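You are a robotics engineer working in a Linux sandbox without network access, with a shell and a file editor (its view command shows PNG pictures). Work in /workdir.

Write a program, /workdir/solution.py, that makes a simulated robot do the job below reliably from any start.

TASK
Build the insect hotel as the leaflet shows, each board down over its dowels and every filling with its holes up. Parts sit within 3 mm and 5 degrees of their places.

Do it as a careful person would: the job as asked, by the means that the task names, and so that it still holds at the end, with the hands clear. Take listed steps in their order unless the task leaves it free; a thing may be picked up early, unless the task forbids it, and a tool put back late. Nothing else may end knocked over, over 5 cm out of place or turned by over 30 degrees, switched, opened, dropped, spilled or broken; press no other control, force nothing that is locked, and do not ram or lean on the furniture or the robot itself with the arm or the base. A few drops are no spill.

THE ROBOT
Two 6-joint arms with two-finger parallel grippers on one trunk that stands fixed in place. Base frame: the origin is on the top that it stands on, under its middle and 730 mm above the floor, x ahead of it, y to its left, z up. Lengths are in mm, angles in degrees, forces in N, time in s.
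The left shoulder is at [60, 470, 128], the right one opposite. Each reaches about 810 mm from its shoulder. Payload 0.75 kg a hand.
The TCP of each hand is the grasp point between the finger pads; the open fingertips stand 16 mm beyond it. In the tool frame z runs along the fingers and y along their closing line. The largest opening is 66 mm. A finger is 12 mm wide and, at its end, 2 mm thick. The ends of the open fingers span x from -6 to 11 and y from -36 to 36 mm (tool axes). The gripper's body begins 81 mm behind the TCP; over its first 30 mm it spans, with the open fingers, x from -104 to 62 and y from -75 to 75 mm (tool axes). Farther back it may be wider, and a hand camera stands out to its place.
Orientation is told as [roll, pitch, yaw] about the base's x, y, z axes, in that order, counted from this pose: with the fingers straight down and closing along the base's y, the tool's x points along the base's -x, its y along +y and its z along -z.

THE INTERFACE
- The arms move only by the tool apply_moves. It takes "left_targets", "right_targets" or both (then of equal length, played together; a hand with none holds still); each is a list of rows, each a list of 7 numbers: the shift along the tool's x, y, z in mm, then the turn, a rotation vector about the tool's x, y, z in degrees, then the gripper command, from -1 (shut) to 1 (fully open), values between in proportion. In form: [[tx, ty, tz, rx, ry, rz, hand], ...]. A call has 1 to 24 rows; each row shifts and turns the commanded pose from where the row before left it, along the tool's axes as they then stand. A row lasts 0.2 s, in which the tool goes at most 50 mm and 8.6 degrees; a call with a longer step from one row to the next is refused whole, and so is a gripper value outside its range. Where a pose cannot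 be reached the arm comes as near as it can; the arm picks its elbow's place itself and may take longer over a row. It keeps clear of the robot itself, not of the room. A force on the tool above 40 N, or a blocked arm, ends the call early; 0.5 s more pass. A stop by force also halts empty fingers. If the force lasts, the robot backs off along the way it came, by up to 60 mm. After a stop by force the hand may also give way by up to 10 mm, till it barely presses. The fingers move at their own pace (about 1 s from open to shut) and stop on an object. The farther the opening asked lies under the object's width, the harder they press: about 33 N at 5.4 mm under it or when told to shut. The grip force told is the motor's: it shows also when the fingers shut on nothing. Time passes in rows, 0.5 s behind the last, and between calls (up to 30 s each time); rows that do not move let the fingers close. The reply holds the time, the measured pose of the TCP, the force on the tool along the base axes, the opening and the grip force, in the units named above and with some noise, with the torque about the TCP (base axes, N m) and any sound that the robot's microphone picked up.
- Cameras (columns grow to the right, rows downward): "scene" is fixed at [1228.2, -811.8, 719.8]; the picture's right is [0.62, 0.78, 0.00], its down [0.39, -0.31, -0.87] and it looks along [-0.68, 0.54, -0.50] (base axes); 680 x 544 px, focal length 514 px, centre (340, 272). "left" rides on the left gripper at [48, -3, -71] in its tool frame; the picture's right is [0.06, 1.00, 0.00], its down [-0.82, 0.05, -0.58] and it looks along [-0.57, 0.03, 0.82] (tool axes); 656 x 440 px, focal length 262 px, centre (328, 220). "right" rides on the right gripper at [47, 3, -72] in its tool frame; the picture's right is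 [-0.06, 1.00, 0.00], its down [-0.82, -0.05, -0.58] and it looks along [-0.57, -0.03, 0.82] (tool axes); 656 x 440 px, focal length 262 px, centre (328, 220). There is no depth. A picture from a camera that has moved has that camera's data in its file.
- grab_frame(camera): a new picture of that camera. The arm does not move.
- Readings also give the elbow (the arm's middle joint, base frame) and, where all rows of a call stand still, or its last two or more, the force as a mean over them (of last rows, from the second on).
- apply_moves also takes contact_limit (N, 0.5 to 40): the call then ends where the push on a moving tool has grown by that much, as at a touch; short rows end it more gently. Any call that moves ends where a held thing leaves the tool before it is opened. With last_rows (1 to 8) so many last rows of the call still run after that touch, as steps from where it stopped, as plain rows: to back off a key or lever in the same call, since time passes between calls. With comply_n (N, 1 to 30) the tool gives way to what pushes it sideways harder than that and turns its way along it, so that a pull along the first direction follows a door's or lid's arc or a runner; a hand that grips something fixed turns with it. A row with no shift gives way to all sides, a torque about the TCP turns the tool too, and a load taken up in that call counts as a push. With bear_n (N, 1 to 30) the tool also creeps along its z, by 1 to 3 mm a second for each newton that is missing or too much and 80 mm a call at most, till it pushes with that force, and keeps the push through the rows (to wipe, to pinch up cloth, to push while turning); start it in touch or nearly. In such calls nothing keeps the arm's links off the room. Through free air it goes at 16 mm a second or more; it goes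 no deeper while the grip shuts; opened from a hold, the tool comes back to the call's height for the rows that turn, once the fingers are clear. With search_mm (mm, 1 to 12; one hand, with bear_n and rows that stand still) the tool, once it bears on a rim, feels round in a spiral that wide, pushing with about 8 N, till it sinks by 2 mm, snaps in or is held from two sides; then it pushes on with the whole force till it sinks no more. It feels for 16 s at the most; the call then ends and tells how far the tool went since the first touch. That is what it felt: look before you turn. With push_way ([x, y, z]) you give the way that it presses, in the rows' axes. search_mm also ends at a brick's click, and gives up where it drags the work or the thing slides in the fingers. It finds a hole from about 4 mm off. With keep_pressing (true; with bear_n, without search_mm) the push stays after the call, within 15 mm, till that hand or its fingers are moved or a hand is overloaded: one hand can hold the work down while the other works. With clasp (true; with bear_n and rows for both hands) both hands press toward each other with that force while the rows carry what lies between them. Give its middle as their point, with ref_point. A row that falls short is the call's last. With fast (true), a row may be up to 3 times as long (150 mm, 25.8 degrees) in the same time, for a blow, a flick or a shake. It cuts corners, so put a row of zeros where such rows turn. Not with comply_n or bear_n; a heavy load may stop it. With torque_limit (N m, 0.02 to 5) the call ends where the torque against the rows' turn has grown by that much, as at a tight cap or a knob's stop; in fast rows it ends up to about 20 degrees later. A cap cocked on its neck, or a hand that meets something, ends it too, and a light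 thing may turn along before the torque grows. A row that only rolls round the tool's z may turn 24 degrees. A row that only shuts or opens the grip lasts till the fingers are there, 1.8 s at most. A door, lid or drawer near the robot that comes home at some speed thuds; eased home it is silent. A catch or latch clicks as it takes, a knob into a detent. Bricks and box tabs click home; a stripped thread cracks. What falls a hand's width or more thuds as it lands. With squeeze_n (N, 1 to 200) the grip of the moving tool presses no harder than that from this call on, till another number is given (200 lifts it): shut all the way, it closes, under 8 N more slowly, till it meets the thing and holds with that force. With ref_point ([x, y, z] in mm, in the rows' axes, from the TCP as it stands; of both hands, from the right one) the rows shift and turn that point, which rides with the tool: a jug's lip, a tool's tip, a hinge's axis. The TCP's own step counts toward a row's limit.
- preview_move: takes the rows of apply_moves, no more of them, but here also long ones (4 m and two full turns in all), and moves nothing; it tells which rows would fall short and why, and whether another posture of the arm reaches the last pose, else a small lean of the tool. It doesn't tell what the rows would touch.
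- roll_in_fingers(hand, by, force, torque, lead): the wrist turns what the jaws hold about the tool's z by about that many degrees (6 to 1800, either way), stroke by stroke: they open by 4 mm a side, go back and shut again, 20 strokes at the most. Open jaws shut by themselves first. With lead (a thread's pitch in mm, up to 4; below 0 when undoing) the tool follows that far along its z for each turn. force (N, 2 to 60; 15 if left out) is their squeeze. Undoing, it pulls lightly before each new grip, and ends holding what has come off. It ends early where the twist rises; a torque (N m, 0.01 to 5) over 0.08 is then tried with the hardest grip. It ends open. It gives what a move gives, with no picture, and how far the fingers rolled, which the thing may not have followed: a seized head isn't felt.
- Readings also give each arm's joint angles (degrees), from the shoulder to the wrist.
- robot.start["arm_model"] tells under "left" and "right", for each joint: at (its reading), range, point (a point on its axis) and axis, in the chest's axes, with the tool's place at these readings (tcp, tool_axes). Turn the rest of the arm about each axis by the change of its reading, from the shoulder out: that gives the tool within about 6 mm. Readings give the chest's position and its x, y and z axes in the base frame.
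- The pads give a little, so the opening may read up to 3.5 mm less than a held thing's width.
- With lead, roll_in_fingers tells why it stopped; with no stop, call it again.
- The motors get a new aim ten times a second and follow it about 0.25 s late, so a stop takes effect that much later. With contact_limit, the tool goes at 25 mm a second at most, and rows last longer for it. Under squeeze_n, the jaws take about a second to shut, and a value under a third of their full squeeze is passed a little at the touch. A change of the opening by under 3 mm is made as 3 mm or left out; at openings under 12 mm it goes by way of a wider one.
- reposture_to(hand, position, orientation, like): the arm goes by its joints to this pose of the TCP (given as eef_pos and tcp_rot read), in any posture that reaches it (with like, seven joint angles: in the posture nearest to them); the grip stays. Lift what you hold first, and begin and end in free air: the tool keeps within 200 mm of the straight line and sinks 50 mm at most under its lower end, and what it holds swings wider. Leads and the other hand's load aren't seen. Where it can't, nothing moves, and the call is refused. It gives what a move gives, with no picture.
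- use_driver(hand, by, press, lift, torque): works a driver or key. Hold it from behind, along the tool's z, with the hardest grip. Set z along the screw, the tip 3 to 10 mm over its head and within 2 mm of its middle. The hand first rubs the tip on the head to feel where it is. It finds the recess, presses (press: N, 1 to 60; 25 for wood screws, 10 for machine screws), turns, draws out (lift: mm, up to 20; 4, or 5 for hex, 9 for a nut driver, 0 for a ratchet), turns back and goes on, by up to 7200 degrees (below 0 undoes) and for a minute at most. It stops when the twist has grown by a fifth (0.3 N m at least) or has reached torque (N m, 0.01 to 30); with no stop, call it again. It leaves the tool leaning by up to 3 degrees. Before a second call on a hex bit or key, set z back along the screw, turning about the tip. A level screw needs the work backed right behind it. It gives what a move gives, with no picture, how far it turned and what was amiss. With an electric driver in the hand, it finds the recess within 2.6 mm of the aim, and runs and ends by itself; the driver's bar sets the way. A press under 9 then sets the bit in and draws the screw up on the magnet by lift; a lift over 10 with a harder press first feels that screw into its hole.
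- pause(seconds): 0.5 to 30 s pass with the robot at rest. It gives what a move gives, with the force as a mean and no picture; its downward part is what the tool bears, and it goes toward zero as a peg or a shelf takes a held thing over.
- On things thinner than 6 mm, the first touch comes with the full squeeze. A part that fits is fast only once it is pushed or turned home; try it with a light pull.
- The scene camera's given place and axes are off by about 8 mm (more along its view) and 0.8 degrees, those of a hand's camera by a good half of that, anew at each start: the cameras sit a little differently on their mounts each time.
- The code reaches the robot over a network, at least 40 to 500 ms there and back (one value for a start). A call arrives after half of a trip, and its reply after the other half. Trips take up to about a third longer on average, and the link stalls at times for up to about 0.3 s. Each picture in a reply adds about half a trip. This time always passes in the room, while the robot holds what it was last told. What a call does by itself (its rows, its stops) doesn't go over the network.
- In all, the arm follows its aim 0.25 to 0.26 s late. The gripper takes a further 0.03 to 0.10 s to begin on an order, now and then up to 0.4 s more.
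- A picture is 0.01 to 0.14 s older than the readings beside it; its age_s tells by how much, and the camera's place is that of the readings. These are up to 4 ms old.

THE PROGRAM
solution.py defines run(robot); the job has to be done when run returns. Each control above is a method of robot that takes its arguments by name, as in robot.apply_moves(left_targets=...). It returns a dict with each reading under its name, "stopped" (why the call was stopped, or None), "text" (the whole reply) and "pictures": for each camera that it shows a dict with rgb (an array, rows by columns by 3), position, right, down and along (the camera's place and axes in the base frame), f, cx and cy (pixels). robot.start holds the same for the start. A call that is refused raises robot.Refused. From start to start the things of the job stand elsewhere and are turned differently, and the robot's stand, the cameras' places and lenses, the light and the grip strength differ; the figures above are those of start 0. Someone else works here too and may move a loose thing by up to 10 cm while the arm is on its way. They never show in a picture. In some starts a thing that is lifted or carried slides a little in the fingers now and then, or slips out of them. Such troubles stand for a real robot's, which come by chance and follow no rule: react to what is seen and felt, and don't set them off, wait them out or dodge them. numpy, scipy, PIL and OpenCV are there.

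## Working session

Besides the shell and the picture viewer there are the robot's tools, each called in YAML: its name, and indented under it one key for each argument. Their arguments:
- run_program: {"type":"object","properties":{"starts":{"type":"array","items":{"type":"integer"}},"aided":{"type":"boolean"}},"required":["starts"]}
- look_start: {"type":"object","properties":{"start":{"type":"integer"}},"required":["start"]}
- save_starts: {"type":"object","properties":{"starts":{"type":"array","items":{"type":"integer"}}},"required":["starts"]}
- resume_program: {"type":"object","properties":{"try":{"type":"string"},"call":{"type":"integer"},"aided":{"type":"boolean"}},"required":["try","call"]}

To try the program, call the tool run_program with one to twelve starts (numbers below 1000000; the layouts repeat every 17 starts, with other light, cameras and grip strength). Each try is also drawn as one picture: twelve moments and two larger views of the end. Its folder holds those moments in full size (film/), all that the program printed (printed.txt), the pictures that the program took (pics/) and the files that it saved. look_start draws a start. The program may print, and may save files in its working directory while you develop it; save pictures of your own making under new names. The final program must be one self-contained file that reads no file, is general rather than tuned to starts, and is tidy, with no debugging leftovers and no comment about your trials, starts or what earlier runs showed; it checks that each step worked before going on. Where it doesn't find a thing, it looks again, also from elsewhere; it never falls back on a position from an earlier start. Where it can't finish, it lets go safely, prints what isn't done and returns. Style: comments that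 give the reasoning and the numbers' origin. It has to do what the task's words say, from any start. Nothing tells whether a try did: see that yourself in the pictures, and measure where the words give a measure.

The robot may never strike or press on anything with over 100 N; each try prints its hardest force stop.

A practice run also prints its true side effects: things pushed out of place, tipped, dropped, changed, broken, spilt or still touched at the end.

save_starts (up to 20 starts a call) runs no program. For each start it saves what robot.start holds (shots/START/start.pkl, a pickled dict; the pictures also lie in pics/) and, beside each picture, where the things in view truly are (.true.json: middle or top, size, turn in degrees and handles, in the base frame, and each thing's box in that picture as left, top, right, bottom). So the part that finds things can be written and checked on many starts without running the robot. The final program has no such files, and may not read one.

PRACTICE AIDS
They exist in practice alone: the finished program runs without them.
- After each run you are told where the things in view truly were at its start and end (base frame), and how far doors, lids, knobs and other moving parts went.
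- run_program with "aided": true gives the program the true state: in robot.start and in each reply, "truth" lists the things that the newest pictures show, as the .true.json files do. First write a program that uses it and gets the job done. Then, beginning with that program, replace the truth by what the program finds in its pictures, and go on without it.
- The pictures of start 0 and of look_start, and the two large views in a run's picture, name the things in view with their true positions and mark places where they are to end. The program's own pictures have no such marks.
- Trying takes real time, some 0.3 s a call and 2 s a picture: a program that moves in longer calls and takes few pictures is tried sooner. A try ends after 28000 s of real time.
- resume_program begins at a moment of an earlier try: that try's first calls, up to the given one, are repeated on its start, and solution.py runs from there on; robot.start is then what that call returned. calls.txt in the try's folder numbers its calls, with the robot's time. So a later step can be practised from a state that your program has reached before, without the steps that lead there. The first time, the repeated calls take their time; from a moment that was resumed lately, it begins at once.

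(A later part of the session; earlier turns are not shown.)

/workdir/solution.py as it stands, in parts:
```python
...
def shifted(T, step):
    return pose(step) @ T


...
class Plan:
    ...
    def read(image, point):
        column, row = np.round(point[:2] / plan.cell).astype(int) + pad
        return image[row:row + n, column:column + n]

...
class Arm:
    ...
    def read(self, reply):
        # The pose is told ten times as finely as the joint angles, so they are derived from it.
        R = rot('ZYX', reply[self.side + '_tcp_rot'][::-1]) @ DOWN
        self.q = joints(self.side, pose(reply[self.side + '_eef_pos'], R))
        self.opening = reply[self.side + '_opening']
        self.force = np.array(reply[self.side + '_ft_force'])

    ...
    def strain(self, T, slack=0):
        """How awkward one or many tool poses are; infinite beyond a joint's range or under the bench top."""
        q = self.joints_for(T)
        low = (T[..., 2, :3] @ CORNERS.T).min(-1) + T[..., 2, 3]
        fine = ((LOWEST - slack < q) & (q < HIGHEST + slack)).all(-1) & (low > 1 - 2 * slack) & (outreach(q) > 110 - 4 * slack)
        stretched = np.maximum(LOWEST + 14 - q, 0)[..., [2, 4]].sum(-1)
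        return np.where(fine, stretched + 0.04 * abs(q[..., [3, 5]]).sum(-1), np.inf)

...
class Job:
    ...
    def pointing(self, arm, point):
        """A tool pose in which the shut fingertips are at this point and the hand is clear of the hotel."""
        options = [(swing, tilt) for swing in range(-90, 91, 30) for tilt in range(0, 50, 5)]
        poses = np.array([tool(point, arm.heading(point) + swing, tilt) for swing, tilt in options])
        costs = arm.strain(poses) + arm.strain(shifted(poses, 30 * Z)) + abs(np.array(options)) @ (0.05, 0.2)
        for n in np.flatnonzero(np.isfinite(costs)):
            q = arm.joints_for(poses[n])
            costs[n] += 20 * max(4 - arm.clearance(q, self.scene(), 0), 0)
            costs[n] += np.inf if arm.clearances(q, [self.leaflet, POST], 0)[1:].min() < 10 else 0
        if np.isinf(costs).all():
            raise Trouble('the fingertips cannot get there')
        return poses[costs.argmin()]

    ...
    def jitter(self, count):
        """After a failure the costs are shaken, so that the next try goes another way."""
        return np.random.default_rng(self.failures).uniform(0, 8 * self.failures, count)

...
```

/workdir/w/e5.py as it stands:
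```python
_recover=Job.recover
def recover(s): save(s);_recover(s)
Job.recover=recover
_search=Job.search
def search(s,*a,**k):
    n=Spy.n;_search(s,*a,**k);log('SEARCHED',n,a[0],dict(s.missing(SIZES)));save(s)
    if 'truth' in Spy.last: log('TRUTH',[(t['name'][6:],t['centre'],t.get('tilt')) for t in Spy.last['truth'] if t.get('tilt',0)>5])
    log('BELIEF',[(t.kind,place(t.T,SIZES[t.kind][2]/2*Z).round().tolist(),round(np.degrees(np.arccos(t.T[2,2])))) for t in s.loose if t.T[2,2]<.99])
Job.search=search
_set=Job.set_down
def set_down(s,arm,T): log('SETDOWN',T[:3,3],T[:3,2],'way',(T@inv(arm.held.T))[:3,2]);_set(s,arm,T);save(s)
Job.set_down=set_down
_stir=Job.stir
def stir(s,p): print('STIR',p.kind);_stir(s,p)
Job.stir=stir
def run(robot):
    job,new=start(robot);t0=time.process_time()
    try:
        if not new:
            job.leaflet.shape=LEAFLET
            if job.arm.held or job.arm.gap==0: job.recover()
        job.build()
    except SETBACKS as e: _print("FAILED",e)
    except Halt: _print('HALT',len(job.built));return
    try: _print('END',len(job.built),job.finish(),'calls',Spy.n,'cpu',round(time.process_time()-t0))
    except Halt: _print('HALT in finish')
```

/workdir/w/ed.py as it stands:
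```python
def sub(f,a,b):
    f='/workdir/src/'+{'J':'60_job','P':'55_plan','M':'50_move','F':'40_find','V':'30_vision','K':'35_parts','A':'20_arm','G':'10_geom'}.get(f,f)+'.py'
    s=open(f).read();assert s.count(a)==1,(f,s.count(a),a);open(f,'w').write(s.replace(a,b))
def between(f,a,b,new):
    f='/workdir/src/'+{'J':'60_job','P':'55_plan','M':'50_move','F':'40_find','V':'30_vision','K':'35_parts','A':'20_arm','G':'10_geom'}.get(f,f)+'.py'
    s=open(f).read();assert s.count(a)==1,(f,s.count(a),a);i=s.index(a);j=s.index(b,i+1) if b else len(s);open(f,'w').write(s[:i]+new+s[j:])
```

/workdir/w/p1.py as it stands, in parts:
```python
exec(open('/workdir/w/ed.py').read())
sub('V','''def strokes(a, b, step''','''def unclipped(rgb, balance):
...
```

```bash
cd /workdir && grep -E "^\[10(6[0-9]|7[0-9]|8[0-9]) " runs/039_start232/log.txt | cut -c1-190 | grep -v " travel " | head -50
```

```text
[1061 1975s] l sink 6.1 True [-0.   0.5 -6.4  0.1  0.2  0.2] F [-0.3  0.8  2.1]
[1062 1979s] l lean_in 13 [405.  62. 102.] err [-0.5  1.6  0.   0.7 -0.1 -0.1] dq [-11  -6  -3  62  42 -25] F [-6.9  7.3 -0.5] op 24.8 
[1063 1979s] fit 1063_7 reeds [ 0.5 -0.1 -0.8 -0.1 -1.2 -0. ] 34 0.85
[1063 1979s] fit 1063_8 hotel [ 0.3  0.6  0.4  0.  -0.   0.2] 553 0.45
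[1063 1979s] AIM foot [31.4 27.5 37.8] up [-1.9 -0.6] yaw -0.2 max 38.2
[1064 1984s] l slide 7 [415.  23.  99.] err [-1.7  0.2  0.4  0.5  0.4 -0.2] dq [-13  23 -55  12  89 -21] F [-8.1  8.4 -1.9] op 24.8 
[1065 1986s] l insert 3 [416.  19.  89.] err [-1.2 -0.9  3.4 -0.2  0.1  0.2] dq [ -9 -21 -21 -14  30 -40] F [0.8 0.1 8.1] op 24.8 
[1067 1988s] l grip 34.8 34.8
[1068 1990s] l rise 4 [417.  22. 141.] err [-0.2  2.7 -3.5  0.8 -0.1 -0.1] dq [ -1 -16  77  59  -6  12] F [-5.1  6.4 -2.9] op 34.8 
[1072 2000s] fit 1072_9 hotel [ 0.5  1.1 -0.1  0.3 -0.   0.1] 506 0.68
[1072 2000s] fit 1072_0 hotel [-0.4 -1.3  0.2 -0.3 -0.1 -0.1] 709 0.68
[1072 2000s] fit 1072_1 reeds [ 0.7 -0.5  9.2 -0.4 -0.5  0.3] 120 0.57
[1072 2000s] RESULT check reeds [ 0.7 -0.5  9.2 -0.4 -0.5  0.3] 9.2 0.57
[1074 2005s] l slide 4 [418.  21. 105.] err [ 0.1  0.4  3.6 -0.5  0.1 -0.3] dq [ 21 -44  14 -53  -3  59] F [ 5.2 -6.6 13.6] op 0.0 
[1075 2007s] l settle 4 [418.  20. 105.] err [ 0.2 -0.3  6.6 -0.5 -0.6  0.3] dq [ -8 -67   3  22  -5 -38] F [ 1.3 -3.3 13.7] op 0.0 
[1076 2009s] l settle 4 [417.  20. 105.] err [-0.3 -1.3  6.6 -0.7 -0.3 -0.1] dq [ -1 -57 -15 -25   1   9] F [ 1.4 -1.2 16.8] op 0.0 
[1077 2011s] l poke 4 [421.  20. 105.] err [ 3.2 -0.4 16.3 -1.2 -1.3  0.5] dq [  12 -133  -52   31   14  -39] F [ 2.7 -4.3 34.1] op 0.0 
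[1079 2014s] l rise 4 [420.  24. 143.] err [ -0.9   1.8 -12.8   1.6   1.1  -0.2] dq [  0 119   9  10  62  18] F [-8.3  9.8 -3. ] op 0.0 
[1083 2022s] fit 1083_2 hotel [ 0.4  1.4 -0.4  0.4 -0.1  0.1] 496 0.69
[1083 2022s] fit 1083_3 hotel [-0.3 -1.8  0.4 -0.4  0.  -0.1] 706 0.7
[1083 2022s] fit 1083_4 reeds [ 0.7 -0.8  0.7 -0.8 -1.2  0.1] 115 0.44
[1083 2022s] RESULT check reeds [ 0.7 -0.8  0.7 -0.8 -1.2  0.1] 0.9 0.44
[1087 2029s] fit 1087_5 hotel [ 0.5  1.6 -0.3  0.1  0.2 -0. ] 375 0.61
[1087 2029s] fit 1087_6 hotel [ 0.4 -1.   0.2  0.  -0.4 -0. ] 513 0.6
[1087 2029s] fit 1087_7 reeds [-0.4 -0.7 -1.3 -0.8  0.2 -1. ] 124 0.54
[1087 2029s] RESULT check reeds [-0.4 -0.7 -1.3 -0.8  0.2 -1. ] -1.2 0.54
[1087 2029s] CHECKPOINT 1087
[1087 2029s] STEP advance 14
[1087 2029s] TAKE reeds [536.1 121.2  10.4] [0. 0. 1.] grip 1798 [ 0.9 -0.9 40. ] way [ 0.3 -0.2 -0.9] skew 0 fam 4
[1089 2033s] fit 1089_8 reeds [ 0.7  1.6 -3.4  2.4  1.1  0.1] 50 0.84
```

```bash
cd /workdir && python3 - <<'E'
exec(open('/workdir/w/ed.py').read())
sub('J','''        costs = arm.strain(poses) + arm.strain(shifted(poses, 30 * Z)) + abs(np.array(options)) @ (0.05, 0.2)
''','''        costs = arm.strain(poses) + arm.strain(shifted(poses, 30 * Z)) + abs(np.array(options)) @ (0.05, 0.2)
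        costs += self.jitter(len(costs))
''')
E
ls runs/042_start353/ck* runs/042_start349/ck* | tr '\n' ' '; cat runs/042_start349/printed.txt; cat w/mk.sh; bash w/mk.sh w/e5.py runs/042_start353/ck0499.pk 10 8; tail -3 solution.py; sed -n 497,501p runs/042_start353/calls.txt | cut -c1-150
```

```text
runs/042_start349/ck0034.pk runs/042_start349/ck0042.pk runs/042_start349/ck0051.pk runs/042_start349/ck0056.pk runs/042_start349/ck0080.pk runs/042_start349/ck0111.pk runs/042_start349/ck0157.pk runs/042_start349/ck0195.pk runs/042_start349/ck0236.pk runs/042_start349/ck0276.pk runs/042_start349/ck0323.pk runs/042_start349/ck0365.pk runs/042_start349/ck0409.pk runs/042_start349/ck0415.pk runs/042_start349/ck0430.pk runs/042_start349/ck0442.pk runs/042_start349/ck0468.pk runs/042_start349/ck0490.pk runs/042_start349/ck0516.pk runs/042_start349/ck0537.pk runs/042_start349/ck0559.pk runs/042_start349/ck0569.pk runs/042_start349/ck0597.pk runs/042_start349/ck0643.pk runs/042_start349/ck0662.pk runs/042_start349/ck0693.pk runs/042_start349/ck0720.pk runs/042_start349/ck0751.pk runs/042_start349/ck0781.pk runs/042_start349/ck0811.pk runs/042_start349/ck0839.pk runs/042_start349/ck0867.pk runs/042_start349/ck0891.pk runs/042_start349/ck0922.pk runs/042_start349/ck0949.pk runs/042_start349/ck0953.pk runs/042_start349/ck0954.pk runs/042_start349/ck0955.pk runs/042_start353/ck0031.pk runs/042_start353/ck0039.pk runs/042_start353/ck0048.pk runs/042_start353/ck0068.pk runs/042_start353/ck0096.pk runs/042_start353/ck0143.pk runs/042_start353/ck0183.pk runs/042_start353/ck0222.pk runs/042_start353/ck0262.pk runs/042_start353/ck0406.pk runs/042_start353/ck0446.pk runs/042_start353/ck0488.pk runs/042_start353/ck0499.pk runs/042_start353/ck0509.pk runs/042_start353/ck0517.pk runs/042_start353/ck0525.pk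 runs/042_start353/ck0536.pk runs/042_start353/ck0544.pk runs/042_start353/ck0552.pk runs/042_start353/ck0560.pk runs/042_start353/ck0570.pk runs/042_start353/ck0580.pk runs/042_start353/ck0588.pk found 18 {} 2
Setback with 0 parts built in: the hotel does not show where it was [56]
Setback with 8 parts built in: the short roof does not show where it was [415]
Setback with 8 parts built in: a finger came down on something at the short roof [442]
STIR short roof [445]
STIR short roof [468]
STIR short roof [490]
STIR short roof [516]
STIR short roof [537]
Setback with 8 parts built in: a finger came down on something at the short roof [569]
END 18 [] calls 955 cpu 225
#!/bin/bash
# mk.sh experiment.py [checkpoint] [upto]
cd /workdir; cat src/*.py w/dev.py $1 > solution.py; echo "RESUME='/workdir/$2';UPTO=${3:-99};MAXT=${4:-2}" >> solution.py; python3 -m py_compile solution.py && echo ok
ok
    try: _print('END',len(job.built),job.finish(),'calls',Spy.n,'cpu',round(time.process_time()-t0))
    except Halt: _print('HALT in finish')
RESUME='/workdir/runs/042_start353/ck0499.pk';UPTO=10;MAXT=8
497 845.1 s apply_moves
498 846.5 s apply_moves
499 849.0 s apply_moves
500 849.8 s apply_moves
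501 850.8 s apply_moves
```

resume_program:
  try: "042_start353"
  call: 499

```text
start 353: the program ran to its end; ended at 1162 s after 183 calls; force stops 0; side effects: none; picture: runs/043_start353/film.png
truly, at the start (base frame, mm): hotel back board middle [355.0, 24.0, 12.0], turned 39.0 degrees; hotel side board middle [165.0, -275.0, 37.0], turned 44.0 degrees; hotel side board middle [47.0, -155.0, 37.0], turned 44.0 degrees; hotel cross board middle [106.0, -215.0, 37.0], turned 44.0 degrees; hotel cross board middle [224.0, -335.0, 37.0], turned 44.0 degrees; hotel divider middle [271.0, -195.0, 37.0], turned 44.0 degrees; hotel divider middle [194.0, -117.0, 37.0], turned 44.0 degrees; hotel ceiling board middle [135.0, -245.0, 37.0], turned 44.0 degrees; long roof board middle [76.0, -185.0, 41.0], turned 44.0 degrees; short roof board middle [194.0, -305.0, 41.0], turned 44.0 degrees; drilled nest block middle [582.0, 27.0, 32.0], turned 104.0 degrees; drilled nest block middle [663.0, 322.0, 34.0], turned 78.0 degrees; clay nest brick middle [713.0, 192.0, 34.0], turned 124.0 degrees; clay nest brick middle [518.0, 301.0, 34.0], turned 136.0 degrees; reed bundle middle [693.0, 85.0, 13.0], turned 45.0 degrees; reed bundle middle [513.0, 168.0, 34.0], turned -43.0 degrees
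truly, at the end (base frame, mm): hotel back board middle [318.0, 7.0, 12.0], turned 32.0 degrees; hotel side board middle [401.0, -2.0, 40.0], turned 122.0 degrees; hotel side board middle [289.0, -72.0, 40.0], turned 122.0 degrees; hotel cross board middle [377.0, -87.0, 40.0], turned 32.0 degrees; hotel cross board middle [342.0, -31.0, 40.0], turned -148.0 degrees; hotel divider middle [359.0, -59.0, 40.0], turned 122.0 degrees; hotel divider middle [324.0, -3.0, 40.0], turned 122.0 degrees; hotel ceiling board middle [306.0, 25.0, 40.0], turned 32.0 degrees; long roof board middle [247.0, 41.0, 44.0], turned 77.0 degrees; short roof board middle [324.0, 84.0, 44.0], turned -13.0 degrees; drilled nest block middle [582.0, 26.0, 32.0], turned 104.0 degrees; drilled nest block middle [331.0, -77.0, 37.0], turned 32.0 degrees; clay nest brick middle [713.0, 192.0, 34.0], turned 124.0 degrees; clay nest brick middle [518.0, 301.0, 34.0], turned 136.0 degrees; reed bundle middle [693.0, 85.0, 13.0], turned 45.0 degrees; reed bundle middle [513.0, 168.0, 34.0], turned -43.0 degrees
Setback with 8 parts built in: the short roof needs another grip [512]
HALT 10
```

```bash
cd /workdir && cat src/30_vision.py
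```

```text
# ---------------------------------------------------------------------------------------------
# Seeing: models of the things are fitted to the edges in the hand cameras' pictures
# ---------------------------------------------------------------------------------------------

def tint(rgb):
    """Two colour ratios and a lightly weighted brightness, as logarithms: shade moves only the last."""
    log = np.log(np.asarray(rgb, np.float32) + 6)
    return np.stack([log[..., 0] - log[..., 1], log[..., 1] - log[..., 2], 0.3 * log[..., 1]], -1)


# Typical colours of upward faces; each camera's cast is taken off by way of the bench top.
PAINT = {name: tint(rgb) for name, rgb in {
    'bench': (190, 163, 118), 'mat': (95, 108, 118), 'card': (205, 200, 190), 'back': (128, 82, 60),
    'pine': (220, 190, 135), 'red': (185, 70, 55), 'green': (70, 115, 70), 'block': (200, 150, 93),
    'brick': (195, 104, 72), 'sleeve': (175, 131, 80), 'cane': (135, 115, 68), 'bark': (65, 50, 38),
    'grain': (222, 192, 133), 'finger': (45, 44, 44)}.items()}


def unlike(tints, paint):
    """Distance from a paint in the colour ratios, in units of their usual scatter."""
    ratios = (PAINT[paint] if isinstance(paint, str) else paint)[..., :2]
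    return norm(tints[..., :2] - ratios, axis=-1) / (0.04 + 0.1 * norm(ratios, axis=-1))


def unclipped(rgb, balance):
    """Restores red and green where a bright picture has cut them off.

    What is neither white nor red paint there is wood, whose red exceeds its green half as much as that its blue.
    """
    def mended(channel, guess):
        return channel + np.clip((channel - 244) / 8, 0, 1) * np.maximum(guess - channel, 0)

    red, green, blue = np.moveaxis(np.asarray(rgb, np.float32), -1, 0)
    green = mended(green, blue * np.exp((PAINT['bench'][1] + balance[1]) * np.clip((245 - blue) / 30, 0, 1)))
    wood, paint = (np.log((green + 6) / (blue + 6)) - balance[1]) / 2, PAINT['red'][0] * np.clip((185 - green) / 50, 0, 1)
    red = mended(red, green * np.exp(np.maximum(wood, paint) + balance[0]))
    return np.dstack([red, green, blue]).astype(np.float32)


def strokes(a, b, step, least=1):
    """Evenly spaced points of a segment, each with the segment's direction."""
    a, b = np.array(a, float), np.array(b, float)
    n = max(least, round(norm(b - a) / step))
    return [(a + (b - a) * (i + 0.5) / n, unit(b - a)) for i in range(n)]


class Solid:
    """A convex body: its bounding planes, their colours and points along its edges."""

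    def __init__(self, points, paint, top=None, step=4.0, least=1):
        hull = ConvexHull(points)
        self.points = hull.points[hull.vertices]
        self.centre = self.points.mean(0)
        self.radius = norm(self.points - self.centre, axis=1).max()
        self.planes = hull.equations[np.unique(hull.equations.round(4), axis=0, return_index=True)[1]]
        self.tints = np.where(abs(self.planes[:, 2:3]) > 0.99, PAINT[top or paint], PAINT[paint])
        edges = []
        for f, corners in enumerate(hull.simplices):
            for k, g in enumerate(hull.neighbors[f]):
                n1, n2 = hull.equations[[f, g], :3]
                if g > f and n1 @ n2 < 0.9999:
                    edges += [(*s, n1, n2) for s in strokes(*hull.points[np.delete(corners, k)], step, least)]
        self.edges = np.array(edges)


def prism(outline, z0, z1, paint, **options):
    return Solid([(x, y, z) for x, y in outline for z in (z0, z1)], paint, **options)


def rectangle(length, width):
    return np.array([(1, 1), (-1, 1), (-1, -1), (1, -1)]) * [length / 2, width / 2]


def circle(radius, n, centre=(0, 0)):
    a = np.arange(n) * 2 * np.pi / n
    return radius * np.c_[np.cos(a), np.sin(a)] + centre


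class Shape:
    """Solids, the middles of holes in a top or bottom, and drawn edges: (point, direction, normal, change of tint)."""

    def __init__(self, solids, drawn=(), holes=()):
        self.solids, self.holes = solids, np.reshape(holes, (-1, 3))
        self.foot = np.array([p for s in solids[:1] for p in s.points if p[2] < 1])
        self.extent = max([norm(s.points, axis=1).max() for s in solids], default=0)
        self.drawn = np.array(drawn).reshape(-1, 4, 3)
        self.edges = np.concatenate([s.edges for s in solids] + [np.zeros((0, 4, 3))])


class Thing:
    def __init__(self, shape, T, kind=None):
        self.shape, self.T, self.kind = shape, T, kind
        self.faint = False      # set if it is known to be there though it may not show from above


def depth_in(things, points, reach=30):
    """How deep each point lies in the things; negative outside them, and told only within reach."""
    deepest = np.full(len(points), -float(reach))
    for thing in things:
        local = place(inv(thing.T), points)
        for solid in thing.shape.solids:
            near = norm(local - solid.centre, axis=1) < solid.radius + reach
            if near.any():
                depth = -(local[near] @ solid.planes[:, :3].T + solid.planes[:, 3]).max(1)
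                deepest[near] = np.maximum(deepest[near], depth)
    return deepest


def sample(image, uv):
    if not len(uv):
        return np.zeros(uv.shape[:-1] + image.shape[2:])
    grid = uv.astype(np.float32).reshape(len(uv), -1, 2)
    found = cv2.remap(image, grid, None, cv2.INTER_LINEAR, borderMode=cv2.BORDER_REPLICATE)
    return found.reshape(uv.shape[:-1] + image.shape[2:])


class View:
    """A picture with the true place of its camera and the part of it that the fingers hide."""

    def __init__(self, picture, T, balance=np.zeros(3)):
        self.rgb = unclipped(picture['rgb'], balance)
        self.f, self.c = picture['f'], np.array([picture['cx'], picture['cy']]) - 0.5
        self.T, self.balance = T, balance
        self.hidden = np.zeros(self.rgb.shape[:2], np.uint8)
        self.tints = tint(cv2.blur(self.rgb, (3, 3))) - np.float32(balance)
        # Beyond the bench's edge, things stand against the pale floor and not against wood.
        pale = (unlike(self.tints, 'card') < 2.6) & (self.tints[..., 2] > PAINT['bench'][2] - 0.15)
        self.pale = cv2.dilate(cv2.erode(np.float32(pale), np.ones((3, 3))), np.ones((11, 11)))

    def hide(self, points):
        uv = np.clip(self.project(points)[0], -5000, 5000)
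        outline = cv2.convexHull(uv.round().astype(np.int32))
        cv2.fillConvexPoly(self.hidden, outline, 1)
        cv2.polylines(self.hidden, [outline], True, 1, 7)

    def project(self, points):
        q = place(inv(self.T), points)
        return self.c + self.f * q[..., :2] / np.maximum(q[..., 2:], 1.0), q[..., 2]

    def shows(self, uv, depth):
        h, w = self.hidden.shape
        inside = (depth > 12) & (uv > 3).all(-1) & (uv < [w - 4, h - 4]).all(-1)
        at = np.where(inside[..., None], uv, 0).round().astype(int)
        return inside & (self.hidden[at[..., 1], at[..., 0]] == 0)

    def cast(self, things, uv):
        """Depth and tint that the model predicts at these pixels. The bench is a backdrop that hides nothing."""
        rays = np.c_[(uv - self.c) / self.f, np.ones(len(uv))] @ self.T[:3, :3].T
        depth = np.full(len(uv), 2000.0)
        colour = np.where(sample(self.pale, uv)[:, None] > 0.5, PAINT['card'], PAINT['bench'])
        for thing in things:
            eye, local = place(inv(thing.T), self.T[:3, 3]), rays @ thing.T[:3, :3]
            ways = unit(local)
            for solid in thing.shape.solids:
                to = solid.centre - eye
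                near = np.flatnonzero(to @ to - (ways @ to)**2 < solid.radius**2)
                slope = local[near] @ solid.planes[:, :3].T
                t = -(solid.planes[:, :3] @ eye + solid.planes[:, 3]) / np.where(abs(slope) < 1e-9, 1e-9, slope)
                enter = np.where(slope < 0, t, -1e9)
                face, enter = enter.argmax(1), enter.max(1)
                hit = (enter < np.where(slope < 0, 1e9, t).min(1)) & (enter > 0) & (enter < depth[near])
                depth[near[hit]] = enter[hit]
                # The light comes from above: a wall is about a third darker than a top.
                shade = 0.12 * (solid.planes[face[hit], :3] @ thing.T[2, :3] - 1)
                colour[near[hit]] = solid.tints[face[hit]] + np.outer(shade, Z)
        return depth, colour

    def marks(self, thing, others, faint=False):
        """The thing's edge points that should show, if asked the faint ones too: model point, pixel, normal, change of tint."""
        edges, drawn = thing.shape.edges, thing.shape.drawn
        eye = place(inv(thing.T), self.T[:3, 3])
        least, most = np.sort((unit(eye - edges[:, :1]) * edges[:, 2:]).sum(2)).T
        # The edges of a face that is seen edge-on fall together, and only the nearest of them counts.
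        sharp = (edges[:, 2] * edges[:, 3]).sum(1) < 0.6
        edges = edges[np.where(sharp, most > 0.08, (least <= 0) & (most > 0))]
        drawn = drawn[(unit(eye - drawn[:, 0]) * drawn[:, 2]).sum(1) > 0.3]
        both = np.concatenate([edges, drawn])
        uv, depth = self.project(place(thing.T, both[:, 0]))
        keep = np.flatnonzero(self.shows(uv, depth))
        both, uv, depth = both[keep], uv[keep], depth[keep]
        along = unit(self.project(place(thing.T, both[:, 0] + 0.1 * both[:, 1]))[0] - uv)
        across = along[:, ::-1] * [1, -1]
        far, colour = self.cast([thing, *others], np.concatenate([uv, uv + 1.5 * across, uv - 1.5 * across]))
        colour = colour.reshape(3, -1, 3)
        change = np.where((keep < len(edges))[:, None], colour[1] - colour[2], both[:, 3])
        far = far.reshape(3, -1)
        if faint:
            # Of two like faces, one behind the other, the farther is mostly in shade.
            like = (norm(change, axis=1) < 0.05) & (abs(far[2] - far[1]) > 10)
            change[like] = np.outer(np.sign(far[2] - far[1])[like], 0.05 * Z)
        good = (far[0] > depth - 0.7) & (norm(change, axis=1) > 0.04)
        return both[good, 0], uv[good], across[good], change[good]

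    def colouring(self, thing, others):
        """For points all over what shows of a thing, how unlike its paint the picture is."""
        solid = thing.shape.solids[0]
        uv, depth = self.project(place(thing.T, solid.centre + 0.7 * (solid.edges[::3, 0] - solid.centre)))
        uv = uv[self.shows(uv, depth)]
        depth, paint = self.cast([thing], uv)
        return unlike(sample(self.tints, uv), paint)[self.cast(others, uv)[0] > depth]

    def holes(self, thing, others):
        """For each hole that should show, whether it is darker than the face around it."""
        holes = thing.shape.holes
        facing = unit(place(inv(thing.T), self.T[:3, 3]) - holes)[:, 2] * np.where(holes[:, 2] > 1, 1, -1)
        ring = np.pad(np.r_[circle(1.5, 4), circle(5.3, 8)], ((0, 0), (0, 1)))
        uv, depth = self.project(place(thing.T, holes[:, None] + ring))
        # A hole has to be some pixels across to be told.
        keep = self.shows(uv, depth).all(1) & (5 * facing * self.f / np.maximum(depth[:, 0], 1) > 1.8)
        if not keep.any():
            return np.zeros(0, bool)
        light = np.sort(sample(self.rgb, uv[keep]).sum(2)[:, :4])[:, 0], sample(self.rgb, uv[keep]).sum(2)[:, 4:]
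        free = self.cast(others, uv[keep, 0])[0] > depth[keep, 0] - 1
        return (light[0] < 0.75 * np.median(light[1], 1))[free]

    def edges(self, uv, across, change, reach, doubt):
        """The places on a line across each mark, and how well each is an edge with the expected change of tint.

        Between like colours shade may upset the expectation; there any sharp step counts too, by the share doubt.
        """
        t = np.arange(-reach - 4, reach + 4.01, 0.5)
        line = uv[:, None] + t[None, :, None] * across[:, None]
        along = (across[:, ::-1] * [1, -1])[:, None]
        profile = np.mean([sample(self.rgb, line + k * along) for k in ((-2, -1, 0, 1, 2) if doubt else (-1, 0, 1))], 0)
        tints, light = tint(profile), np.log(profile.sum(2) + 30)
        step = tints[:, 12:-4] - tints[:, 4:-12]
        slope = norm(profile[:, 8:-6] - profile[:, 6:-8], axis=2)
        before, slope, after = slope[:, :-2], slope[:, 1:-1], slope[:, 2:]
        agree = np.clip((unit(step) * unit(change)[:, None]).sum(2), 0, 1)**2
        size = norm(step, axis=2) / norm(change, axis=1)[:, None] + 1e-6
        size = np.clip(np.minimum(size, 3 / size), 0, 1)
        # A step over 4 px, less the even slope that its surroundings have; wood grain stays under 4 %.
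        sharp = abs(2 * (light[:, 12:-4] - light[:, 4:-12]) - (light[:, 16:] - light[:, :-16]))
        alike = np.clip(1.5 - norm(change[:, :2], axis=1, keepdims=True) / 0.2, 0, 1)
        match = np.maximum(agree * size, doubt * alike * np.clip(sharp / 0.04 - 0.5, 0, 1.5))
        places = t[8:-8] + 0.25 * (after - before) / np.maximum(2 * slope - before - after, 1e-3)
        peak = (slope >= before) & (slope >= after)
        return np.where(peak, places, t[8:-8]), peak * np.sqrt(slope) * match

    def seek(self, uv, across, change, radius, doubt=0.0):
        """For each mark, how far across it the best edge lies, and its score; 0.8 is good enough."""
        places, score = self.edges(uv, across, change, radius, doubt)
        score = score * np.exp(-0.5 * (places / radius)**2)
        best = np.arange(len(uv)), score.argmax(1)
        return places[best], score[best]


def credit(score):
    """What an edge is worth as evidence: about 1 for a clear one."""
    return 1.5 * score / (score + 2)


class Fit:
    """Fits a thing's pose to its edges in some views.

    spread says how far the pose may be off, along and about its own axes. The result is the pose T,
    its information matrix, the number of marks that should show, those found, their share and their worth.
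    """

    def __init__(self, thing, views, others, spread, radii=(8, 4, 2.5, 2), prior=None, doubt=0.0):
        others = [o for o in others if o is not thing]
        prior = thing.T if prior is None else prior
        trial, pull = Thing(thing.shape, thing.T), np.diag(1 / np.square(spread))
        self.T, self.info, self.count, self.share, self.worth = thing.T, np.zeros((6, 6)), 0, 0.0, 0.0
        self.found = np.zeros((0, 3))
        for radius in radii:
            found, scores, self.count = [], [], 0
            for view in views:
                points, uv, across, change = view.marks(trial, others, doubt > 0)
                if len(points):
                    t, score = view.seek(uv, across, change, radius, doubt)
                    ok = score > 0.8
                    scores.append(score[ok])
                    found.append((view, points[ok], (uv + t[:, None] * across)[ok], across[ok]))
                    self.count += len(points)
            if not found:
                return
            for scale in np.array([0.5, 0.25, 0.25]) * radius:
                miss, slopes = (np.concatenate(part) for part in zip(*(self.misses(trial.T, *f) for f in found)))
                # Neighbouring marks share their errors, so each counts as good to 0.6 px only.
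                weights = credit(np.concatenate(scores)) / (1 + (miss / scale)**2) / max(0.6, scale)**2
                self.info = slopes.T @ (weights[:, None] * slopes)
                push = slopes.T @ (weights * miss) + pull @ offset(trial.T, prior)
                trial.T = nudged(trial.T, np.linalg.solve(self.info + pull, push))
        self.found = np.concatenate([points for _, points, *_ in found])[abs(miss) < 1.0]
        self.T, self.share = trial.T, len(self.found) / self.count
        self.worth = 0.6**2 * weights.sum() - 0.3 * self.count

    @staticmethod
    def misses(T, view, points, uv, across):
        seen, depth = view.project(place(T, points))
        pulled = np.c_[across * view.f, -(across * (seen - view.c)).sum(1)] / depth[:, None]
        pulled = pulled @ view.T[:3, :3].T @ T[:3, :3]
        return ((uv - seen) * across).sum(1), np.c_[pulled, np.radians(np.cross(points, pulled))]
```

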